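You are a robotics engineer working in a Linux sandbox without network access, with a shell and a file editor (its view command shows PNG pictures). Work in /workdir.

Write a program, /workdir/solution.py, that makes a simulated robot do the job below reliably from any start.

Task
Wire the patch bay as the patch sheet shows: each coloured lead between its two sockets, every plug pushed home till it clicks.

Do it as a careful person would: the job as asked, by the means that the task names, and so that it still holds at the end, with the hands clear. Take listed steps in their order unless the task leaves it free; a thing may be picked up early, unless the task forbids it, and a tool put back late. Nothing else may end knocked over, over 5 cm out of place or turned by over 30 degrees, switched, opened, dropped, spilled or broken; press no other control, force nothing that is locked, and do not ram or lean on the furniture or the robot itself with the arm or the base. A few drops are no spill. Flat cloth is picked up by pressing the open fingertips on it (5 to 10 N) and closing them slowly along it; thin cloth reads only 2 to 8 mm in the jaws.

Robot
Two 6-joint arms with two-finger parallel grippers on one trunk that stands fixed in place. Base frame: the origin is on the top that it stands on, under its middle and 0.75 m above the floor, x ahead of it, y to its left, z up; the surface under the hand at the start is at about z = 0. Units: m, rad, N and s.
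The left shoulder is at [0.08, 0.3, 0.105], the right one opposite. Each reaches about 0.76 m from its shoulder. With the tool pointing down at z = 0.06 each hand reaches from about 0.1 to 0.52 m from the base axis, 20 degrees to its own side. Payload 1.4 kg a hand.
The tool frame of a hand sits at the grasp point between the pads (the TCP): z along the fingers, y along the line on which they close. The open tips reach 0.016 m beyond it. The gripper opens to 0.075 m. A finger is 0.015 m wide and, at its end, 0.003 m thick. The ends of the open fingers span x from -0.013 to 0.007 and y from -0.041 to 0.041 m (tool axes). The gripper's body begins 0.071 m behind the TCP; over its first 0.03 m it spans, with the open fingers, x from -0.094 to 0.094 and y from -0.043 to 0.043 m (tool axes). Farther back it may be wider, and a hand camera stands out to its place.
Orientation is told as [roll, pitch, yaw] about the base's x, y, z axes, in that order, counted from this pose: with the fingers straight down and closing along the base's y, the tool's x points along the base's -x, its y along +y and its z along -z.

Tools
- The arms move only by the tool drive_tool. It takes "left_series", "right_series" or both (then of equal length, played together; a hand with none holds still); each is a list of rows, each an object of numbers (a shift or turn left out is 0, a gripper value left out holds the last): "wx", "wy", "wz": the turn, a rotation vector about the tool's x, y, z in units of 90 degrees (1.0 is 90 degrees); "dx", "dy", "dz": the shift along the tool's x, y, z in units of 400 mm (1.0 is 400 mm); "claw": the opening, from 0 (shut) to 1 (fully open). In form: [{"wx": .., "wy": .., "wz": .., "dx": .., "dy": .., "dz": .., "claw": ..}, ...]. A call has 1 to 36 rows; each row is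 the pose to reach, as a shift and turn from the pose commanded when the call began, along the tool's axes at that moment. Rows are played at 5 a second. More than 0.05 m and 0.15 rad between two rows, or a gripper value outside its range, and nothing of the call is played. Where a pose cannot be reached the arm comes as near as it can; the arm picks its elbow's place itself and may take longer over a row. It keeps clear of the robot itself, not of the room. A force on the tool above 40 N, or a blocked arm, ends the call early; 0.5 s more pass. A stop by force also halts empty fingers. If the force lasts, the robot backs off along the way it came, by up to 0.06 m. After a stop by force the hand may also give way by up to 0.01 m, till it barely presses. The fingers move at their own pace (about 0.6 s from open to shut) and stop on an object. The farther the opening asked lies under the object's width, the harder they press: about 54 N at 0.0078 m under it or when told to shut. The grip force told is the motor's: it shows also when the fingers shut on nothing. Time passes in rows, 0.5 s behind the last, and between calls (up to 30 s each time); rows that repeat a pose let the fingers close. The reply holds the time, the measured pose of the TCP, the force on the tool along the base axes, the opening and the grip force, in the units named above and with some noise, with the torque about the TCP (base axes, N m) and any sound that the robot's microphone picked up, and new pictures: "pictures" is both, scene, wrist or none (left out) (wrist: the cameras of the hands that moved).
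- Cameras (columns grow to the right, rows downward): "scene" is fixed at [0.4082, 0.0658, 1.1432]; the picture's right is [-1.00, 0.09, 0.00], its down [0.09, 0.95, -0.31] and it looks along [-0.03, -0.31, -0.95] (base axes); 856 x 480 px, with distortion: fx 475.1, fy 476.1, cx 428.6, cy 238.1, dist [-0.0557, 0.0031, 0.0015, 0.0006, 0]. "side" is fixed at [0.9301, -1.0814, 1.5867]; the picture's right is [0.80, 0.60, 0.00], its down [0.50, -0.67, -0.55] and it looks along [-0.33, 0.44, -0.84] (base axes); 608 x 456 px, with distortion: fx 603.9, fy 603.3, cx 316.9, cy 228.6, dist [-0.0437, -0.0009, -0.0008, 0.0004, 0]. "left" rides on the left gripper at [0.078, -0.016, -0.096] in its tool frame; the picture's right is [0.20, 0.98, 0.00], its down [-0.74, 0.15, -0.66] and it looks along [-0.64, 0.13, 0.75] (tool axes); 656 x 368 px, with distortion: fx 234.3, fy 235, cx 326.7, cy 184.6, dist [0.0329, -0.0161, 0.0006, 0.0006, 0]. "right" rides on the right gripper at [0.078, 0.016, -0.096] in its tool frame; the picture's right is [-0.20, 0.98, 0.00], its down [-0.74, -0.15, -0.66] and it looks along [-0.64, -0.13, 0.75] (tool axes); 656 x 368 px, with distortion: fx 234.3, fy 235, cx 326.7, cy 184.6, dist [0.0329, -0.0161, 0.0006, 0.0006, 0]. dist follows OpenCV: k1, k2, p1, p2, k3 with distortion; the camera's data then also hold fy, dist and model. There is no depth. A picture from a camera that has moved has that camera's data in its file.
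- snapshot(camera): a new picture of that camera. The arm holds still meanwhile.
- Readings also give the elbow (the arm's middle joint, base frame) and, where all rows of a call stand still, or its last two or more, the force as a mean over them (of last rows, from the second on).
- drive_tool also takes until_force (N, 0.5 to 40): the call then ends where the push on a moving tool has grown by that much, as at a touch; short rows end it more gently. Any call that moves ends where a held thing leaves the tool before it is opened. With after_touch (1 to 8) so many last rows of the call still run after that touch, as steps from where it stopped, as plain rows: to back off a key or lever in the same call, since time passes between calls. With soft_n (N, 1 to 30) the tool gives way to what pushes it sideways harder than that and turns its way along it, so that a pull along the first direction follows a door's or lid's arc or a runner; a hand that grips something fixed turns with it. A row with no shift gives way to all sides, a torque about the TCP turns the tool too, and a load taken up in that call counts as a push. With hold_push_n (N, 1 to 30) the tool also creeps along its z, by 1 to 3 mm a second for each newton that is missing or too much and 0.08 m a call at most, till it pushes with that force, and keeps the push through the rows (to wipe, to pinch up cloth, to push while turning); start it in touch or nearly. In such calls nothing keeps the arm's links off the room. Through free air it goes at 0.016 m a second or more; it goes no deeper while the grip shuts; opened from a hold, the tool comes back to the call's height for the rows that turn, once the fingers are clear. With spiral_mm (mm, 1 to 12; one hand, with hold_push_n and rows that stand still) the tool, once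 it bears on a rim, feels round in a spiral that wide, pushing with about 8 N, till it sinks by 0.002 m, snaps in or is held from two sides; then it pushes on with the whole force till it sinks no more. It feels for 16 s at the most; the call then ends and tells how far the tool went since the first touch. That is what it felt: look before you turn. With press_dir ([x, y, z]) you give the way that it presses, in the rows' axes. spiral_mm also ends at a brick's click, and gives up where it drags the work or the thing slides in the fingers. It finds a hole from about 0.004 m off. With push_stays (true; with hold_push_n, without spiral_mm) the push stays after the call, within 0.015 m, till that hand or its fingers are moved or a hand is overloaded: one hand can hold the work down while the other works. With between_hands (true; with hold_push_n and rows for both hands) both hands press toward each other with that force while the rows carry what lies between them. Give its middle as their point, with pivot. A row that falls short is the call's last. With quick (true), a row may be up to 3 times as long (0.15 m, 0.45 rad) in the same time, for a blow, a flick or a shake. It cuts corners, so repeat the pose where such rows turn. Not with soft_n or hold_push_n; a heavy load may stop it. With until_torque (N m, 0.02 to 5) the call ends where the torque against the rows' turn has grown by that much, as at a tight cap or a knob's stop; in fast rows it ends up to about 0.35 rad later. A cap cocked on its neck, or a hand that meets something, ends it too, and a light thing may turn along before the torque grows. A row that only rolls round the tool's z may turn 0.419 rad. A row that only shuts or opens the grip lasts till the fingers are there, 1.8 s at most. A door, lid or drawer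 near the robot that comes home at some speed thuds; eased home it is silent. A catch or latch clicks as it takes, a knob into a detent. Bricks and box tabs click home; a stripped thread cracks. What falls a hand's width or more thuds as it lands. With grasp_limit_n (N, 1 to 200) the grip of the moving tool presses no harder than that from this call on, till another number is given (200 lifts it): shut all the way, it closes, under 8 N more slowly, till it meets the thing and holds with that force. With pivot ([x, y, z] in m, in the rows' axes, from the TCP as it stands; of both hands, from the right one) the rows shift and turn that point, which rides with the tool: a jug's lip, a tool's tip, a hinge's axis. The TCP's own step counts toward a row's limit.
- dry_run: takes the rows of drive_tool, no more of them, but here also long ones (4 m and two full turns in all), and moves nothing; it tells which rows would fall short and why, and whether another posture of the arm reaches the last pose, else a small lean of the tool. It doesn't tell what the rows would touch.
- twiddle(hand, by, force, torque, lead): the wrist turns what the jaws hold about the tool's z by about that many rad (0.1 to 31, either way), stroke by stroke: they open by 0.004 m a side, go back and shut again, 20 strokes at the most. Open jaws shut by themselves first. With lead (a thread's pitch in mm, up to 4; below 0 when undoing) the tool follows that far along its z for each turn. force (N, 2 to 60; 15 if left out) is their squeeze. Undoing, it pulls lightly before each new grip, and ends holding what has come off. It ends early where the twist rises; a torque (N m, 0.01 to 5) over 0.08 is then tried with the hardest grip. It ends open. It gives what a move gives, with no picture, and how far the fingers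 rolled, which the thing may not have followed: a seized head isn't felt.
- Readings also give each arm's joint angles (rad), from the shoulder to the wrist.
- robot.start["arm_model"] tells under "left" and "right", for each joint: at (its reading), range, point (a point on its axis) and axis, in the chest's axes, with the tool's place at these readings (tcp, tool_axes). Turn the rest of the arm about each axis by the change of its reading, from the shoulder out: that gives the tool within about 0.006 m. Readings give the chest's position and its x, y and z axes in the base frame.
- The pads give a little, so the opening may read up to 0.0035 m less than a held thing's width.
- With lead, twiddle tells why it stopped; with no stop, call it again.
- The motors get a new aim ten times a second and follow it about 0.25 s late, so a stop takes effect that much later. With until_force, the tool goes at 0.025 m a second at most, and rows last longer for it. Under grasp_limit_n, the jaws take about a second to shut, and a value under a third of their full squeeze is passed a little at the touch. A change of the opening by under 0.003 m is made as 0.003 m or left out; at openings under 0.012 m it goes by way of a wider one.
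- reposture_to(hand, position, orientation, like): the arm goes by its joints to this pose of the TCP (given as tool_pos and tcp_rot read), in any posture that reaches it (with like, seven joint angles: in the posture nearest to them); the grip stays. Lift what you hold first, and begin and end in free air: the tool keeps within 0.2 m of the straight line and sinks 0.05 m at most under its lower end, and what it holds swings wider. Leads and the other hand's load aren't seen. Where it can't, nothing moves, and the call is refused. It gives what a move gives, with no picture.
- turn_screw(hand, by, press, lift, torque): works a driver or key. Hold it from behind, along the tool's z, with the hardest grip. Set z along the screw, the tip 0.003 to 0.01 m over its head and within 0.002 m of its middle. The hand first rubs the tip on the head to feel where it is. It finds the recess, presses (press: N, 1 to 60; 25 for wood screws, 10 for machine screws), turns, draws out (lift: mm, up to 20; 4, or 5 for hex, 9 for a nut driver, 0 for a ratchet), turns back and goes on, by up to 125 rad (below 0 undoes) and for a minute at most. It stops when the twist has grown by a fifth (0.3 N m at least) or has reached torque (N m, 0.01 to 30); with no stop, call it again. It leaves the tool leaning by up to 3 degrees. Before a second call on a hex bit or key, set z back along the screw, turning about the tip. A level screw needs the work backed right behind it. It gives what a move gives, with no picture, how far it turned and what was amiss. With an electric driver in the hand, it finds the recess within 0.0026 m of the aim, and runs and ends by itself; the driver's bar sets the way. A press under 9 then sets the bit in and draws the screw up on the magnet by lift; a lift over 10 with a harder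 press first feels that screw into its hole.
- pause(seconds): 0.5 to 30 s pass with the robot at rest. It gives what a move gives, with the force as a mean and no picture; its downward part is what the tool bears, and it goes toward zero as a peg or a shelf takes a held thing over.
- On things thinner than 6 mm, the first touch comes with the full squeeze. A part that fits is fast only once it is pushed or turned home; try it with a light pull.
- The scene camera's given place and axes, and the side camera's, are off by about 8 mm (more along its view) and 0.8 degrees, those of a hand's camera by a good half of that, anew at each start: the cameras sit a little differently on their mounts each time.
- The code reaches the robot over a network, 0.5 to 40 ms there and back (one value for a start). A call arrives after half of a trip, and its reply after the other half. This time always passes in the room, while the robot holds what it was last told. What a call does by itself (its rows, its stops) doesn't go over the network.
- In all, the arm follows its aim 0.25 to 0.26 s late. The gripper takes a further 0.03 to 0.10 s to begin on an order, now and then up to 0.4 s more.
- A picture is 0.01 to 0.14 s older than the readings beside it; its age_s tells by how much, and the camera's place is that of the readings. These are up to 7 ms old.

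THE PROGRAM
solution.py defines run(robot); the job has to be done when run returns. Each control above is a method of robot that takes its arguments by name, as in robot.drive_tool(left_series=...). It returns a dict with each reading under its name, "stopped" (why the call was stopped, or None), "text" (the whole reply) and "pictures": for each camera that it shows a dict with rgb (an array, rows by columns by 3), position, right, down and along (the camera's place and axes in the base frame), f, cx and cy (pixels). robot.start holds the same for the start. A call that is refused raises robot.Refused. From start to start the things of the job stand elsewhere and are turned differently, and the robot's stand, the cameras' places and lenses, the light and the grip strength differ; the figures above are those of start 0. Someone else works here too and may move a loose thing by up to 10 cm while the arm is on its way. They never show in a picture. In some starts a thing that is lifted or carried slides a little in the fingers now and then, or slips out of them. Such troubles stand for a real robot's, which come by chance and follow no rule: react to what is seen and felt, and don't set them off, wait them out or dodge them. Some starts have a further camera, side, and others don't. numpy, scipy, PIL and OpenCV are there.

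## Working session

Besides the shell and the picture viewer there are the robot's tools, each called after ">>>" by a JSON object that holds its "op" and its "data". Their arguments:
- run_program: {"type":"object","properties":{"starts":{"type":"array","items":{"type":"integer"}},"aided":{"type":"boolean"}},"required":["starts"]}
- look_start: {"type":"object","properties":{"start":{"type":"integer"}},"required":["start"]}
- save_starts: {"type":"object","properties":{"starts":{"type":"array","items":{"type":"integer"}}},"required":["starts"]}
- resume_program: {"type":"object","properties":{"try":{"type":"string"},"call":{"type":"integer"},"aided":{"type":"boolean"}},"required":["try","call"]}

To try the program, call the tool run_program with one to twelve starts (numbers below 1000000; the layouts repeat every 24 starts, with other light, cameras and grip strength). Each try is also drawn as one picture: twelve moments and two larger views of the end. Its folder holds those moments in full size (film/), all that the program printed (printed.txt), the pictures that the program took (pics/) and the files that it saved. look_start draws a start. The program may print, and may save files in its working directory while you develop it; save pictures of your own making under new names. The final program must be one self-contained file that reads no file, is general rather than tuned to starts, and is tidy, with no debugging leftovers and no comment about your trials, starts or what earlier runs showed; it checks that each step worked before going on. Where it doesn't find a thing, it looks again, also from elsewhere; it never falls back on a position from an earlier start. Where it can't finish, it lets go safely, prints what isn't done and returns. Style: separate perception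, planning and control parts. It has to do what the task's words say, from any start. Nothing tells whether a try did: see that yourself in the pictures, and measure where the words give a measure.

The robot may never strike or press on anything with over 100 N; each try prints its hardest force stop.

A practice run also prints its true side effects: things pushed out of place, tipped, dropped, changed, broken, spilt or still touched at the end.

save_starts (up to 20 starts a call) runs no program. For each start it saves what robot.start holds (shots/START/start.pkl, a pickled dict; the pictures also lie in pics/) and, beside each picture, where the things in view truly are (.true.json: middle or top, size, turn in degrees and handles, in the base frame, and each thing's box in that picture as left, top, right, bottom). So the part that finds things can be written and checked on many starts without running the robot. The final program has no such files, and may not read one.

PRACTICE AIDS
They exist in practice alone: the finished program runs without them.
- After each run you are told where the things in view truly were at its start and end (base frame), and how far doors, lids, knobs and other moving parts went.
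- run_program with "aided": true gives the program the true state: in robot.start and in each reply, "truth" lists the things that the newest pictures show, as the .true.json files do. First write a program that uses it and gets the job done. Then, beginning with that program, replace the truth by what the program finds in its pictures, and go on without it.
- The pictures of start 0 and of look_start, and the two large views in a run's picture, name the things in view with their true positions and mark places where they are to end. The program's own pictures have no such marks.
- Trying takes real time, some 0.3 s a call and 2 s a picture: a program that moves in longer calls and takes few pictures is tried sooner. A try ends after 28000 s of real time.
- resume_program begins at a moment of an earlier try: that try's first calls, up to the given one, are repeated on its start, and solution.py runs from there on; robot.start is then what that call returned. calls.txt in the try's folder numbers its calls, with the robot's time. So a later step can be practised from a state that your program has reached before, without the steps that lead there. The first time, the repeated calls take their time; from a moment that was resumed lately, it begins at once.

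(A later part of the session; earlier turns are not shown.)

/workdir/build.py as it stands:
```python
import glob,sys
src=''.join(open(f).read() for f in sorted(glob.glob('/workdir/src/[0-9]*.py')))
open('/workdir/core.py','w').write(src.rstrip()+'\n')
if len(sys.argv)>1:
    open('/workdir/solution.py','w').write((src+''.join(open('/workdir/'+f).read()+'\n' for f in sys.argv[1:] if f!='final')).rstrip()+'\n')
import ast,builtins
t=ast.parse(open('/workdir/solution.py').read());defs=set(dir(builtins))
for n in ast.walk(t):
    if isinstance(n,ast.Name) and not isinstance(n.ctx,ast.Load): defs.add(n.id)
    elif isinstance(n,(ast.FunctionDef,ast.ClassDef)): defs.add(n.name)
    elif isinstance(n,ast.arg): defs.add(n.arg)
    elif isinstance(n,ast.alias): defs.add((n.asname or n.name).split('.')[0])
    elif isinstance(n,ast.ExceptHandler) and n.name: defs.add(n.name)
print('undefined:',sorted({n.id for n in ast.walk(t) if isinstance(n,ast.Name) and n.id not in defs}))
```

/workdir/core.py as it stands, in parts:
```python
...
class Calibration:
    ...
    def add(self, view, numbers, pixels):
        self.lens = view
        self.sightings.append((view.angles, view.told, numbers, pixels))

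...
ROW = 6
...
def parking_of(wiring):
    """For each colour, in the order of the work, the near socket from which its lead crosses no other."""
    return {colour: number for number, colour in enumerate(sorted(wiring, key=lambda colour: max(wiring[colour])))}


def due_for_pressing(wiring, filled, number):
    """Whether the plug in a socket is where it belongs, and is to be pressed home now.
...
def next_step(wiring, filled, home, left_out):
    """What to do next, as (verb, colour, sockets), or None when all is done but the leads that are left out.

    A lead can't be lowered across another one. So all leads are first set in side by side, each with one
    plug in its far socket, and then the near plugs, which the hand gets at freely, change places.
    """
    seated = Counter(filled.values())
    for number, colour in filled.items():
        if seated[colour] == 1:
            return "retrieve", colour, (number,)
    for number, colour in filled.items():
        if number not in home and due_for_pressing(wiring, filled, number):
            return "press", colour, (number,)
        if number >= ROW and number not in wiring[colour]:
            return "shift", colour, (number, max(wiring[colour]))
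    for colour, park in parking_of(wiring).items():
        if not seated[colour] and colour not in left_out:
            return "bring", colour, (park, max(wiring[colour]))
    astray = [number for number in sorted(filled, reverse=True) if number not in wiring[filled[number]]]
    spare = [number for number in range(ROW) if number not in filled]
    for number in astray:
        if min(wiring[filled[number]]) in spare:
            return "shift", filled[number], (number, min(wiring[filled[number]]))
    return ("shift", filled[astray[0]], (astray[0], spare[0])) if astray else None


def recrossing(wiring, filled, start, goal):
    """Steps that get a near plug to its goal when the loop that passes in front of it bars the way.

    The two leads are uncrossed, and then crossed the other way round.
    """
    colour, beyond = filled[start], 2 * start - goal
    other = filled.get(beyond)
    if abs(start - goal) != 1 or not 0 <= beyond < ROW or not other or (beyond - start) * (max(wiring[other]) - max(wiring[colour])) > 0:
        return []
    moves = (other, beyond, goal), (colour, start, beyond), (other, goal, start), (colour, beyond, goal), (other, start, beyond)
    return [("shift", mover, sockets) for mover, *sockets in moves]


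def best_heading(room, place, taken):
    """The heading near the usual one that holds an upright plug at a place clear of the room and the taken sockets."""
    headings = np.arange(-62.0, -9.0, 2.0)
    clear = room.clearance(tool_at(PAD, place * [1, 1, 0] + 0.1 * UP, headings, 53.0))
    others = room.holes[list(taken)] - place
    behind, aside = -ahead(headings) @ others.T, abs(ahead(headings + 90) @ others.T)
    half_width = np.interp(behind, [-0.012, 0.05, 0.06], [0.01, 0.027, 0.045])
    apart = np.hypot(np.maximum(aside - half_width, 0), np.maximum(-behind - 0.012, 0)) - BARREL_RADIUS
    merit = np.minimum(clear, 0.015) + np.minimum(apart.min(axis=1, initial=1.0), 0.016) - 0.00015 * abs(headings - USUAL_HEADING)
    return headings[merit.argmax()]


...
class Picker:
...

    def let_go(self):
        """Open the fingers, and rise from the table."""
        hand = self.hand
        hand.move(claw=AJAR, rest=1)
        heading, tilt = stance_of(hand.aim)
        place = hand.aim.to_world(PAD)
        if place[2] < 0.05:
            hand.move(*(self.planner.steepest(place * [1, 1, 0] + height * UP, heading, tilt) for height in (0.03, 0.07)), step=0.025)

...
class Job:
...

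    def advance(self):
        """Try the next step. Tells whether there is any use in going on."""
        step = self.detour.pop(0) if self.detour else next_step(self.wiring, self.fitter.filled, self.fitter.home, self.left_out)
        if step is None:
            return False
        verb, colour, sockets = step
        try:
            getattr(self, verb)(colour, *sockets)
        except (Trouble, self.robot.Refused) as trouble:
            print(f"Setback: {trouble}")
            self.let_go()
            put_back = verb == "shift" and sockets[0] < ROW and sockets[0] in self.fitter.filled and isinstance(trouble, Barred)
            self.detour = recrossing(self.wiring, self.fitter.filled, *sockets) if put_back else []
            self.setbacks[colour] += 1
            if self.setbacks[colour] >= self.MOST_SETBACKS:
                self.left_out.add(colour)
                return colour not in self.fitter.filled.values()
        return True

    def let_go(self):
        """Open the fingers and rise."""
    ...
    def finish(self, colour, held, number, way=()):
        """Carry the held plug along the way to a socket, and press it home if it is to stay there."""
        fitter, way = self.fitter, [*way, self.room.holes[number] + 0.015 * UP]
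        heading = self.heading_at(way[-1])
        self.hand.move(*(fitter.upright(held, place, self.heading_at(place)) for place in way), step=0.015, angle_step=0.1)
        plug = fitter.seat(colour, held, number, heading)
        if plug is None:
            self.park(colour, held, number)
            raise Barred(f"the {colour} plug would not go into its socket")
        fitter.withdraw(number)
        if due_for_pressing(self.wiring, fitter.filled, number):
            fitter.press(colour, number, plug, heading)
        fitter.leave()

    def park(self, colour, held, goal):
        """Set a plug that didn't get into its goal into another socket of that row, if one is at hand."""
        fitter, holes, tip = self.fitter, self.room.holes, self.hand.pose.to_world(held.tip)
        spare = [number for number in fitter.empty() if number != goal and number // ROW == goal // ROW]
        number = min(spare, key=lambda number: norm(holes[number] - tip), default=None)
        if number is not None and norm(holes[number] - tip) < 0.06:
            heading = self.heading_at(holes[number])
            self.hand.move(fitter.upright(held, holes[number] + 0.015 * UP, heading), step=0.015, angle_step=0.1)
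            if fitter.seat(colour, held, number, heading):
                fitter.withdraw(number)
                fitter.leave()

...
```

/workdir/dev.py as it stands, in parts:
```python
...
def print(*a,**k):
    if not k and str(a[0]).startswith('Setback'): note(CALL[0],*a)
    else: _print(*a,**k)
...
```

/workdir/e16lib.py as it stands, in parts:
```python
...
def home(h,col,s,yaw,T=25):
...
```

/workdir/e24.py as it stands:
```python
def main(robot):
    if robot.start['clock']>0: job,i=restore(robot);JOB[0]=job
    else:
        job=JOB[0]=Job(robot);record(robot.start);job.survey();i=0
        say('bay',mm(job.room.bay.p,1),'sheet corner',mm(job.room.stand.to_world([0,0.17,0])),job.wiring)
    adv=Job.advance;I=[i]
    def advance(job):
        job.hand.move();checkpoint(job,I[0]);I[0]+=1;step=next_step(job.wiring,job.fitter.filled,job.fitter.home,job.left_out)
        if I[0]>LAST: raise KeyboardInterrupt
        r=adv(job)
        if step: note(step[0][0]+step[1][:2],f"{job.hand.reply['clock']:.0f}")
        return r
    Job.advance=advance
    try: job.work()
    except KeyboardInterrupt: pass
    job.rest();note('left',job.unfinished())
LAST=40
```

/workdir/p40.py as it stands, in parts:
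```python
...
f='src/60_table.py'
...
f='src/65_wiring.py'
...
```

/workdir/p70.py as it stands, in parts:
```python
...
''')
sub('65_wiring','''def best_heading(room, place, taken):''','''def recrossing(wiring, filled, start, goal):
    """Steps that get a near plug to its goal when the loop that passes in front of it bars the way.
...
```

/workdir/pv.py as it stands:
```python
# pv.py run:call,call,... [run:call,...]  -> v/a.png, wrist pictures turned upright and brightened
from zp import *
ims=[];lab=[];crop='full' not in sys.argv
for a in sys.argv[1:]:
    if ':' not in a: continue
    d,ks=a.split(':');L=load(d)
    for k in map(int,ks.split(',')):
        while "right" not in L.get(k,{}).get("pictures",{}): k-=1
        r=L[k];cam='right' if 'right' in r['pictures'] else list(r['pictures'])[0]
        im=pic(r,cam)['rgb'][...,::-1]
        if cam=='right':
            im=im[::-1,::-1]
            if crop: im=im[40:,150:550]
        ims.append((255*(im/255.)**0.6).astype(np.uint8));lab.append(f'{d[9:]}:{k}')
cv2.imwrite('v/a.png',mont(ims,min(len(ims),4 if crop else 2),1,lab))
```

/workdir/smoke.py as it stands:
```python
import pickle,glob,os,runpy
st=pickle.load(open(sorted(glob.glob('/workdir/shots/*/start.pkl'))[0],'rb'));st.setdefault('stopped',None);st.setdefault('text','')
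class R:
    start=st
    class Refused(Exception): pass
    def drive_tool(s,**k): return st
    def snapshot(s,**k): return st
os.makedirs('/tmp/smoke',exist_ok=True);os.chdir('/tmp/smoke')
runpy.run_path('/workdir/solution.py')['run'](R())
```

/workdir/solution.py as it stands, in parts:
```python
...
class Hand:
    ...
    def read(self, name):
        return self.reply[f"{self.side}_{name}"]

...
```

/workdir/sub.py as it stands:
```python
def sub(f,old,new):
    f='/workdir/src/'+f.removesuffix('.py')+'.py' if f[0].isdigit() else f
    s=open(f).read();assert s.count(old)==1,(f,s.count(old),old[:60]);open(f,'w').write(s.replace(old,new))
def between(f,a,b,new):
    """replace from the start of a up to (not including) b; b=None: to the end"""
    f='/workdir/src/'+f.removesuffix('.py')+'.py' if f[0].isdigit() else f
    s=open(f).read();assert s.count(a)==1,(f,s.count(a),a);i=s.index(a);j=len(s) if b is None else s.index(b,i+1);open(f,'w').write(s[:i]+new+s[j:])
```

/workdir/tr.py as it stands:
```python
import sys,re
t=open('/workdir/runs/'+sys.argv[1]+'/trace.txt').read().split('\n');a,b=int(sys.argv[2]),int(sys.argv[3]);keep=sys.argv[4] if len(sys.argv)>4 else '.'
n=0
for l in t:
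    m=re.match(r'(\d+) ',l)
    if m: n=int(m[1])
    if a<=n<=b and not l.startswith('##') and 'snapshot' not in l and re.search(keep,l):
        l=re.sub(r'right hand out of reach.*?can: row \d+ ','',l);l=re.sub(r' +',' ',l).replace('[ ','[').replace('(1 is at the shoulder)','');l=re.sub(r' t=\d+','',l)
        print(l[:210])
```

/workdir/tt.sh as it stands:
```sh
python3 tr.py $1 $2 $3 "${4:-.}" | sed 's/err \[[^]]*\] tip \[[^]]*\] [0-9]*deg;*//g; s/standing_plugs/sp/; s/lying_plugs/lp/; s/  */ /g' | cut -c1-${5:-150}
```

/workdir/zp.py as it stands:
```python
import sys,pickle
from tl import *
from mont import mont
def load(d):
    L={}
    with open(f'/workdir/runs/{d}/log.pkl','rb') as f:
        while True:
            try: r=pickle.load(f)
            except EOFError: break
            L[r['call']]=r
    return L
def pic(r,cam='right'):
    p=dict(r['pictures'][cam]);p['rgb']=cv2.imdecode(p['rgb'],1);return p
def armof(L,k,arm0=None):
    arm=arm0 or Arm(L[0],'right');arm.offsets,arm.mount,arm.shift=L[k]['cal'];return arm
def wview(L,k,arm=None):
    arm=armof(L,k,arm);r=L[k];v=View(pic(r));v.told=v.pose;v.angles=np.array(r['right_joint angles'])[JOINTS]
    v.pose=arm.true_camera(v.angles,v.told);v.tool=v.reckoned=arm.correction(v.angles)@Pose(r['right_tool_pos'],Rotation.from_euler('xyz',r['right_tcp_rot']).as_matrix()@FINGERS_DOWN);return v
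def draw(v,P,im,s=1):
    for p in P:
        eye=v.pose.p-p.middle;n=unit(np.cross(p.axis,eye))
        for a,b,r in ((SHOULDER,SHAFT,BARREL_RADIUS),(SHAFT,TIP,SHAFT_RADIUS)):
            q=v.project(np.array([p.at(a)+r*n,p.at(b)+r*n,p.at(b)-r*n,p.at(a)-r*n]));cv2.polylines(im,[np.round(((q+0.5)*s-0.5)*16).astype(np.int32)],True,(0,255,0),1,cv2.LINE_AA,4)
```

```bash
cd /workdir; grep -n STEP runs/068_start9622/trace.txt | cut -c1-220; sh tt.sh 068_start9622 393 418 . 170; python3 pv.py 068_start9622:400,403,412,425,445,465,485,500,505,515,522,528
```

```text
3:STEP 0 {6: 'blue', 7: 'yellow', 9: 'orange', 10: 'white', 11: 'purple', 4: 'purple', 5: 'white', 3: 'orange', 2: 'blue', 1: 'yellow'} []
43:STEP 1 {6: 'blue', 7: 'yellow', 9: 'orange', 10: 'white', 11: 'purple', 4: 'purple', 5: 'white', 3: 'orange', 2: 'blue', 1: 'yellow'} [('shift', 'blue', [2, 0])]
71:STEP 2 {6: 'blue', 7: 'yellow', 9: 'orange', 10: 'white', 11: 'purple', 4: 'purple', 5: 'white', 3: 'orange', 1: 'yellow', 0: 'blue'} [('shift', 'yellow', [1, 2])]
102:STEP 3 {6: 'blue', 7: 'yellow', 9: 'orange', 10: 'white', 11: 'purple', 4: 'purple', 5: 'white', 3: 'orange', 0: 'blue', 2: 'yellow'} [('shift', 'blue', [0, 1])]
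134:STEP 4 {6: 'blue', 7: 'yellow', 9: 'orange', 10: 'white', 11: 'purple', 4: 'purple', 5: 'white', 3: 'orange', 2: 'yellow', 1: 'blue'} [('shift', 'yellow', [2, 0])]
164:STEP 5 {6: 'blue', 7: 'yellow', 9: 'orange', 10: 'white', 11: 'purple', 4: 'purple', 5: 'white', 3: 'orange', 1: 'blue', 0: 'yellow'} [('shift', 'blue', [1, 2])]
206:STEP 6 {6: 'blue', 7: 'yellow', 9: 'orange', 10: 'white', 11: 'purple', 4: 'purple', 5: 'white', 3: 'orange', 0: 'yellow', 2: 'blue'} []
226:STEP 7 {6: 'blue', 7: 'yellow', 9: 'orange', 10: 'white', 11: 'purple', 4: 'purple', 5: 'white', 3: 'orange', 0: 'yellow', 2: 'blue'} []
394 p=[211 -279 229] -15/34/1 e=[0 -0 0] w=24.8 
STEP 0 {6: 'blue', 7: 'yellow', 9: 'orange', 10: 'white', 11: 'purple', 4: 'purple', 5: 'white', 3: 'orange', 2: 'blue', 1: 'yellow'} []
395 shift.come_behind p=[238 -334 221] -34/40/-0 e=[-3 0 1] w=31.6 
 < come_behind -34.0000
396 unplug.take_upright p=[245 -339 88] -34/46/-0 e=[-3 -1 1] w=31.6 
 seated_plug yellow [271 -355 67]/1 1.13 T:[271 -355 66]/1 [309 -354 54]/1
397 unplug.take_upright p=[266 -352 76] -32/50/0 e=[-6 5 -1] w=31.8 
398 unplug.take_upright p=[269 -354 73] -31/49/-0 e=[-9 7 -5] w=31.6 
399 unplug.take_upright p=[270 -354 73] -31/50/-0 e=[-9 6 -5] w=12.6 
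 < take_upright P([1.3 -0.0 16.7] [0.76 0. 0.65] 0.00)
400 unplug.draw_out p=[266 -351 93] -27/47/-2 e=[-4 3 -12] w=12.6 
401 unplug.draw_out p=[266 -347 97] -28/47/-0 e=[-23 11 -38] w=12.6 
 < unplug P([1.3 -0.0 16.7] [0.76 0. 0.65] 0.00)
402 shift.finish p=[264 -360 91] -37/43/5 e=[-8 36 -14] w=12.6 
403 seat.align p=[266 -362 90] -38/44/6 e=[-6 33 -8] w=12.6 
 held th=52 [-0.0 -0.1 19.0] 1.04 tip [267.3 -354.7 44.7] lean 10.6 n 0 fix [1.9 1.7 0.6] T:[268 -361 83]/10 [309 -354 54]/1
 < align (P([-0.0 -0.1 19.0] [0.79 0.01 0.61] 1.04), [0.2673 -0.3547 0.0447])
404 finish.park p=[263 -352 98] -33/48/-0 e=[-8 2 -7] w=12.6 
405 seat.align p=[265 -353 96] -33/48/-0 e=[-6 1 -2] w=12.6 
 held th=53 [0.6 -0.3 18.8] 1.03 tip [266.2 -353.4 48.6] lean 4.6 n 0 fix [1.8 -1.3 -1.0] T:[267 -355 87]/4 [309 -354 54]/1
406 seat.align p=[268 -353 96] -32/53/-2 e=[-6 -1 -2] w=12.6 
 held th=53 [0.3 -0.3 19.0] 1.06 tip [271.4 -356.7 49.2] lean 0.5 n 0 fix [1.7 -1.4 -0.9] T:[270 -356 88]/1 [309 -354 54]/1
407 seat.align p=[269 -351 96] -32/53/-2 e=[-5 -2 -2] w=12.6 
 held th=52 [0.4 -0.2 18.6] 1.06 tip [272.4 -355.1 49.9] lean 0.7 n 0 fix [1.7 -1.6 -0.1] T:[271 -354 89]/1 [309 -354 54]/1
 < align (P([0.4 -0.2 18.6] [0.79 0.01 0.61] 1.06), [0.2724 -0.3551 0.0499])
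408 seat.push_in p=[268 -351 86] -32/53/-2 e=[-1 -2 4] w=12.6 
409 seat.push_in p=[268 -351 80] -32/53/-2 e=[1 -3 7] w=12.6 
410 seat.push_in p=[267 -351 76] -32/53/-2 e=[8 -3 18] w=12.6 
411 seat.push_in p=[267 -351 71] -32/53/-2 e=[16 -4 27] w=12.6 
 < push_in 0.0171
412 park.seat p=[268 -352 74] -33/54/-1 e=[1 -0 3] w=12.6 
413 park.seat p=[265 -353 72] -32/53/-2 e=[-2 -1 1] w=24.6 
 seated_plug yellow [272 -355 66]/1 1.11 T:[271 -355 66]/1 [309 -354 54]/1
 < seat P([271.8 -354.9 66.2] [0. 0.01 -1. ] 1.11)
414 park.withdraw p=[219 -320 151] -34/32/-0 e=[-3 1 -0] w=24.6 
415 park.leave p=[212 -316 229] -30/31/1 e=[-2 -0 -0] w=24.6 
416 let_go p=[212 -316 230] -30/31/1 e=[-2 -0 0] w=31.6 
417 let_go.let_go p=[211 -317 230] -30/31/1 e=[-3 -1 1] w=28.6 
418 p=[211 -316 230] -30/31/1 e=[-3 -1 1] w=28.6 
STEP 1 {6: 'blue', 7: 'yellow', 9: 'orange', 10: 'white', 11: 'purple', 4: 'purple', 5: 'white', 3: 'orange', 2: 'blue', 1: 'yellow'} [('shift', 'blue', [2, 0])]
```

View /workdir/v/a.png

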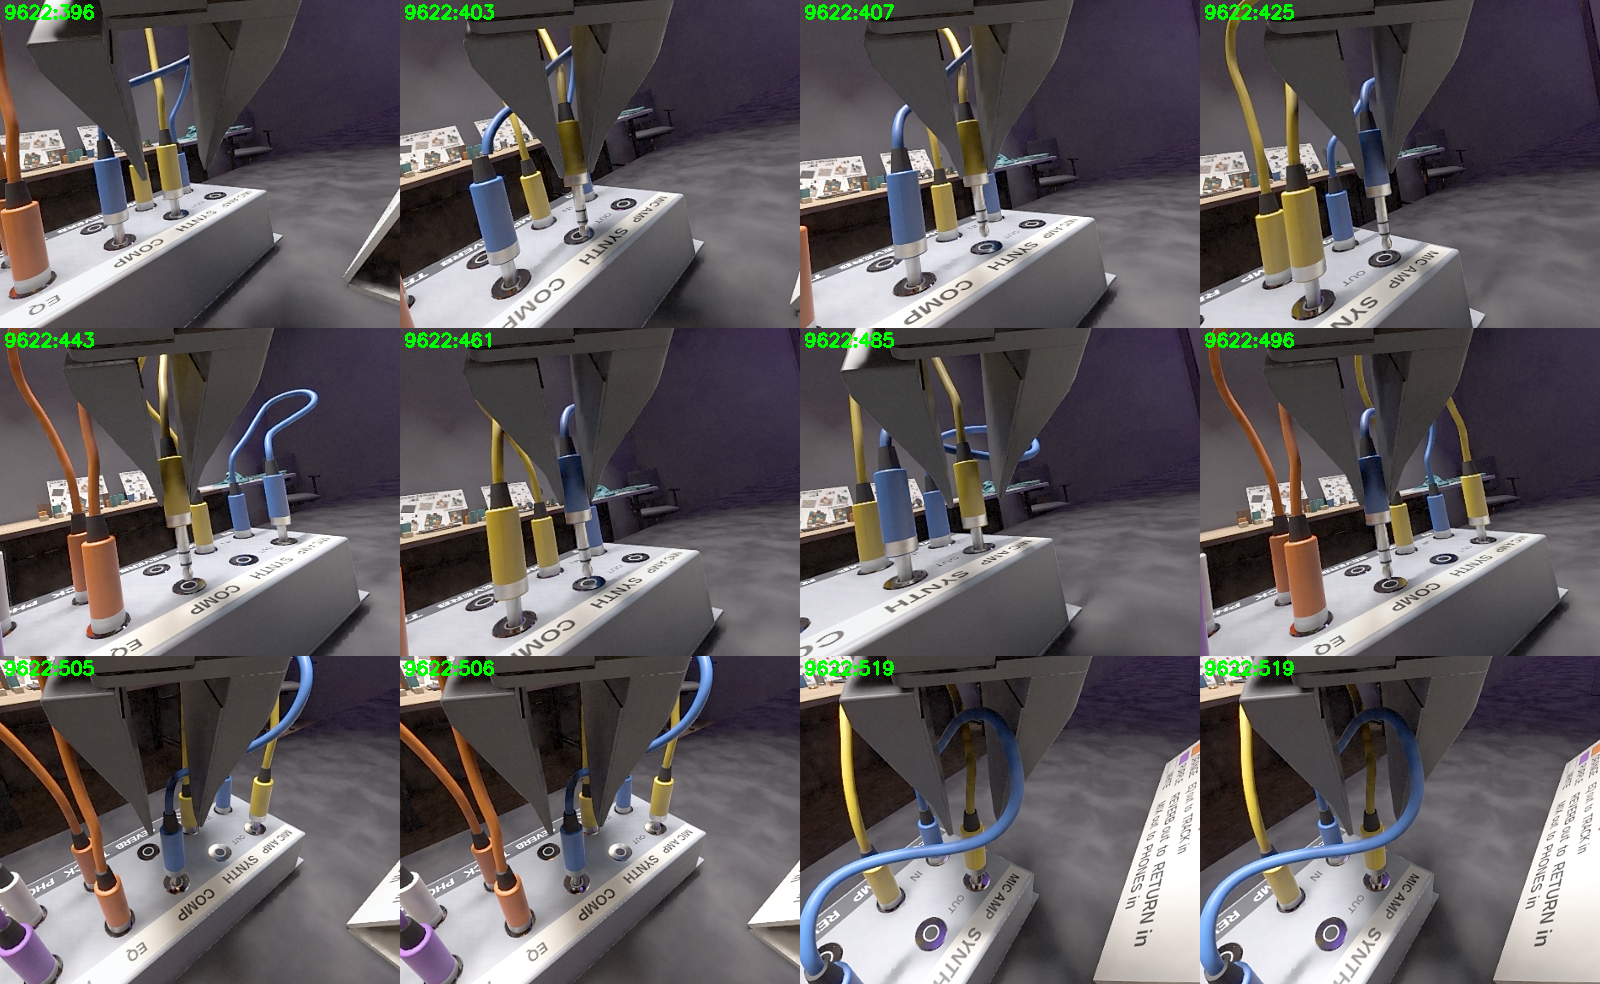

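```bash
cd /workdir && cat > p71.py <<'EOF'
from sub import *
between('65_wiring','def recrossing(','def best_heading(','''def recrossing(wiring, filled, start, goal):
    """Steps that get a near plug into the next socket when the loop that passes in front of it bars the way.

    The two leads are uncrossed, and then crossed the other way round. No steps where no such loop is.
    """
    beyond = 2 * start - goal
    if abs(start - goal) != 1 or not all(number < ROW and number in filled for number in (start, beyond)) or goal in filled:
        return []
    colour, other = filled[start], filled[beyond]
    if (beyond - start) * (max(wiring[other]) - max(wiring[colour])) > 0:
        return []
    moves = (other, beyond, goal), (colour, start, beyond), (other, goal, start), (colour, beyond, goal), (other, start, beyond)
    return [("shift", mover, sockets) for mover, *sockets in moves]


''')
sub('65_wiring','''    for colour, park in parking_of(wiring).items():
        if not seated[colour] and colour not in left_out:
            return "bring", colour, (park, max(wiring[colour]))
''','''    parking = parking_of(wiring)
    for colour, park in parking.items():
        if not seated[colour] and colour not in left_out:
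            if park in filled and parking[filled[park]] not in filled:
                return "shift", filled[park], (park, parking[filled[park]])
            return "bring", colour, (park, max(wiring[colour]))
''')
between('90_job','    def advance(self):','    def let_go(self):','''    def advance(self):
        """Try the next step. Tells whether there is any use in going on."""
        filled = self.fitter.filled
        step = self.detour.pop(0) if self.detour else next_step(self.wiring, filled, self.fitter.home, self.left_out)
        if step is None:
            return False
        verb, colour, sockets = step
        try:
            getattr(self, verb)(colour, *sockets)
        except (Trouble, self.robot.Refused) as trouble:
            print(f"Setback: {trouble}")
            self.let_go()
            self.detour = recrossing(self.wiring, filled, *sockets) if verb == "shift" and isinstance(trouble, Barred) else []
            self.setbacks[colour] += 1
            if self.setbacks[colour] >= self.MOST_SETBACKS:
                self.left_out.add(colour)
                return colour not in filled.values()
        return True

''')
sub('90_job','self.park(colour, held, number)','self.set_aside(colour, held, number)')
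sub('90_job','def park(self, colour, held, goal):','def set_aside(self, colour, held, goal):')
EOF
python3 p71.py; python3 build.py dev.py e24.py && timeout 200 python3 smoke.py | tail -2; python3 build.py final; diff final_065.py solution.py; awk 'length>140' solution.py | wc -l
cat > t90.py <<'EOF'
from core import *
import random
w={'yellow':(0,7),'blue':(2,6),'orange':(3,9),'purple':(4,11),'white':(5,10)}
def sim(seed,p):
    rnd=random.Random(seed);f={};home=set();det=[];log=[]
    def finish(c,n):
        assert n not in f,(log,f)
        if rnd.random()<p:
            sp=[k for k in range(12) if k not in f and k!=n and k//6==n//6 and abs(k-n)<=2]
            if sp: f[rnd.choice(sp)]=c;return False
        f[n]=c
        if due_for_pressing(w,f,n): home.add(n)
        return True
    for i in range(200):
        st=det.pop(0) if det else next_step(w,f,home,set())
        if st is None: break
        v,c,s=st;log.append(st);ok=True
        if v=='press': home.add(s[0])
        elif v=='bring':
            near,far=s;assert near not in f and near+7 not in f,(log,f)
            if rnd.random()<0.8: f[near]=c;ok=finish(c,far)
            else: f[near+7]=c;ok=finish(c,near)
        elif v=='shift':
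            assert f[s[0]]==c,(log,f);del f[s[0]];home.discard(s[0]);ok=finish(c,s[1])
        else: raise Exception(st)
        if not ok: det=recrossing(w,f,*s) if v=='shift' else []
    assert all(f.get(n)==c and n in home for c in w for n in w[c]),(log,f)
    return log
print(sim(0,0))
bad=0
for seed in range(3000):
    try: sim(seed,0.08)
    except AssertionError as e:
        bad+=1
        if bad<3: print(seed,str(e)[-330:])
print('bad',bad)
EOF
python3 t90.py
```

```text
undefined: []
TROUBLE 11 the sockets could not be made out
cpu 2
undefined: []
1181c1181,1182
<     for colour, park in parking_of(wiring).items():
---
>     parking = parking_of(wiring)
>     for colour, park in parking.items():
1182a1184,1185
>             if park in filled and parking[filled[park]] not in filled:
>                 return "shift", filled[park], (park, parking[filled[park]])
1191a1195,1209
> def recrossing(wiring, filled, start, goal):
>     """Steps that get a near plug into the next socket when the loop that passes in front of it bars the way.
> 
>     The two leads are uncrossed, and then crossed the other way round. No steps where no such loop is.
>     """
>     beyond = 2 * start - goal
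>     if abs(start - goal) != 1 or not all(number < ROW and number in filled for number in (start, beyond)) or goal in filled:
>         return []
>     colour, other = filled[start], filled[beyond]
>     if (beyond - start) * (max(wiring[other]) - max(wiring[colour])) > 0:
>         return []
>     moves = (other, beyond, goal), (colour, start, beyond), (other, goal, start), (colour, beyond, goal), (other, start, beyond)
>     return [("shift", mover, sockets) for mover, *sockets in moves]
> 
> 
1321a1340,1343
> class Barred(Trouble):
>     """A plug could not be got into the socket that it was carried to."""
> 
> 
1514c1536
<                 if calibration.fit().max() > 3:
---
>                 if calibration.fit().max() > 3 and len(calibration.sightings) > 1:
2059c2081
<         self.setbacks, self.left_out = Counter(), set()
---
>         self.setbacks, self.left_out, self.detour = Counter(), set(), []
2074c2096,2097
<         step = next_step(self.wiring, self.fitter.filled, self.fitter.home, self.left_out)
---
>         filled = self.fitter.filled
>         step = self.detour.pop(0) if self.detour else next_step(self.wiring, filled, self.fitter.home, self.left_out)
2082a2106
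>             self.detour = recrossing(self.wiring, filled, *sockets) if verb == "shift" and isinstance(trouble, Barred) else []
2086c2110
<                 return colour not in self.fitter.filled.values()
---
>                 return colour not in filled.values()
2193c2217,2218
<             raise Trouble(f"the {colour} plug would not go into its socket")
---
>             self.set_aside(colour, held, number)
>             raise Barred(f"the {colour} plug would not go into its socket")
2197a2223,2234
> 
>     def set_aside(self, colour, held, goal):
>         """Set a plug that didn't get into its goal into another socket of that row, if one is at hand."""
>         fitter, holes, tip = self.fitter, self.room.holes, self.hand.pose.to_world(held.tip)
>         spare = [number for number in fitter.empty() if number != goal and number // ROW == goal // ROW]
>         number = min(spare, key=lambda number: norm(holes[number] - tip), default=None)
>         if number is not None and norm(holes[number] - tip) < 0.06:
>             heading = self.heading_at(holes[number])
>             self.hand.move(fitter.upright(held, holes[number] + 0.015 * UP, heading), step=0.015, angle_step=0.1)
>             if fitter.seat(colour, held, number, heading):
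>                 fitter.withdraw(number)
>                 fitter.leave()
0
[('bring', 'blue', (0, 6)), ('shift', 'blue', (7, 6)), ('bring', 'yellow', (1, 7)), ('bring', 'orange', (2, 9)), ('bring', 'white', (3, 10)), ('bring', 'purple', (4, 11)), ('press', 'purple', (4,)), ('shift', 'white', (3, 5)), ('shift', 'orange', (2, 3)), ('shift', 'blue', (0, 2)), ('shift', 'yellow', (1, 0)), ('press', 'white', (5,)), ('press', 'blue', (2,))]
bad 0
```

```bash
cd /workdir && cp solution.py final_069.py && python3 -c "import ast;ast.parse(open('solution.py').read());print('ok')" && wc -l solution.py && diff <(cat final_065.py) solution.py | head -150
```

```text
ok
2284 solution.py
1181c1181,1182
<     for colour, park in parking_of(wiring).items():
---
>     parking = parking_of(wiring)
>     for colour, park in parking.items():
1182a1184,1185
>             if park in filled and parking[filled[park]] not in filled:
>                 return "shift", filled[park], (park, parking[filled[park]])
1191a1195,1209
> def recrossing(wiring, filled, start, goal):
>     """Steps that get a near plug into the next socket when the loop that passes in front of it bars the way.
> 
>     The two leads are uncrossed, and then crossed the other way round. No steps where no such loop is.
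>     """
>     beyond = 2 * start - goal
>     if abs(start - goal) != 1 or not all(number < ROW and number in filled for number in (start, beyond)) or goal in filled:
>         return []
>     colour, other = filled[start], filled[beyond]
>     if (beyond - start) * (max(wiring[other]) - max(wiring[colour])) > 0:
>         return []
>     moves = (other, beyond, goal), (colour, start, beyond), (other, goal, start), (colour, beyond, goal), (other, start, beyond)
>     return [("shift", mover, sockets) for mover, *sockets in moves]
> 
> 
1321a1340,1343
> class Barred(Trouble):
>     """A plug could not be got into the socket that it was carried to."""
> 
> 
1514c1536
<                 if calibration.fit().max() > 3:
---
>                 if calibration.fit().max() > 3 and len(calibration.sightings) > 1:
2059c2081
<         self.setbacks, self.left_out = Counter(), set()
---
>         self.setbacks, self.left_out, self.detour = Counter(), set(), []
2074c2096,2097
<         step = next_step(self.wiring, self.fitter.filled, self.fitter.home, self.left_out)
---
>         filled = self.fitter.filled
>         step = self.detour.pop(0) if self.detour else next_step(self.wiring, filled, self.fitter.home, self.left_out)
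2082a2106
>             self.detour = recrossing(self.wiring, filled, *sockets) if verb == "shift" and isinstance(trouble, Barred) else []
2086c2110
<                 return colour not in self.fitter.filled.values()
---
>                 return colour not in filled.values()
2193c2217,2218
<             raise Trouble(f"the {colour} plug would not go into its socket")
---
>             self.set_aside(colour, held, number)
>             raise Barred(f"the {colour} plug would not go into its socket")
2197a2223,2234
> 
>     def set_aside(self, colour, held, goal):
>         """Set a plug that didn't get into its goal into another socket of that row, if one is at hand."""
>         fitter, holes, tip = self.fitter, self.room.holes, self.hand.pose.to_world(held.tip)
>         spare = [number for number in fitter.empty() if number != goal and number // ROW == goal // ROW]
>         number = min(spare, key=lambda number: norm(holes[number] - tip), default=None)
>         if number is not None and norm(holes[number] - tip) < 0.06:
>             heading = self.heading_at(holes[number])
>             self.hand.move(fitter.upright(held, holes[number] + 0.015 * UP, heading), step=0.015, angle_step=0.1)
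>             if fitter.seat(colour, held, number, heading):
>                 fitter.withdraw(number)
>                 fitter.leave()
```

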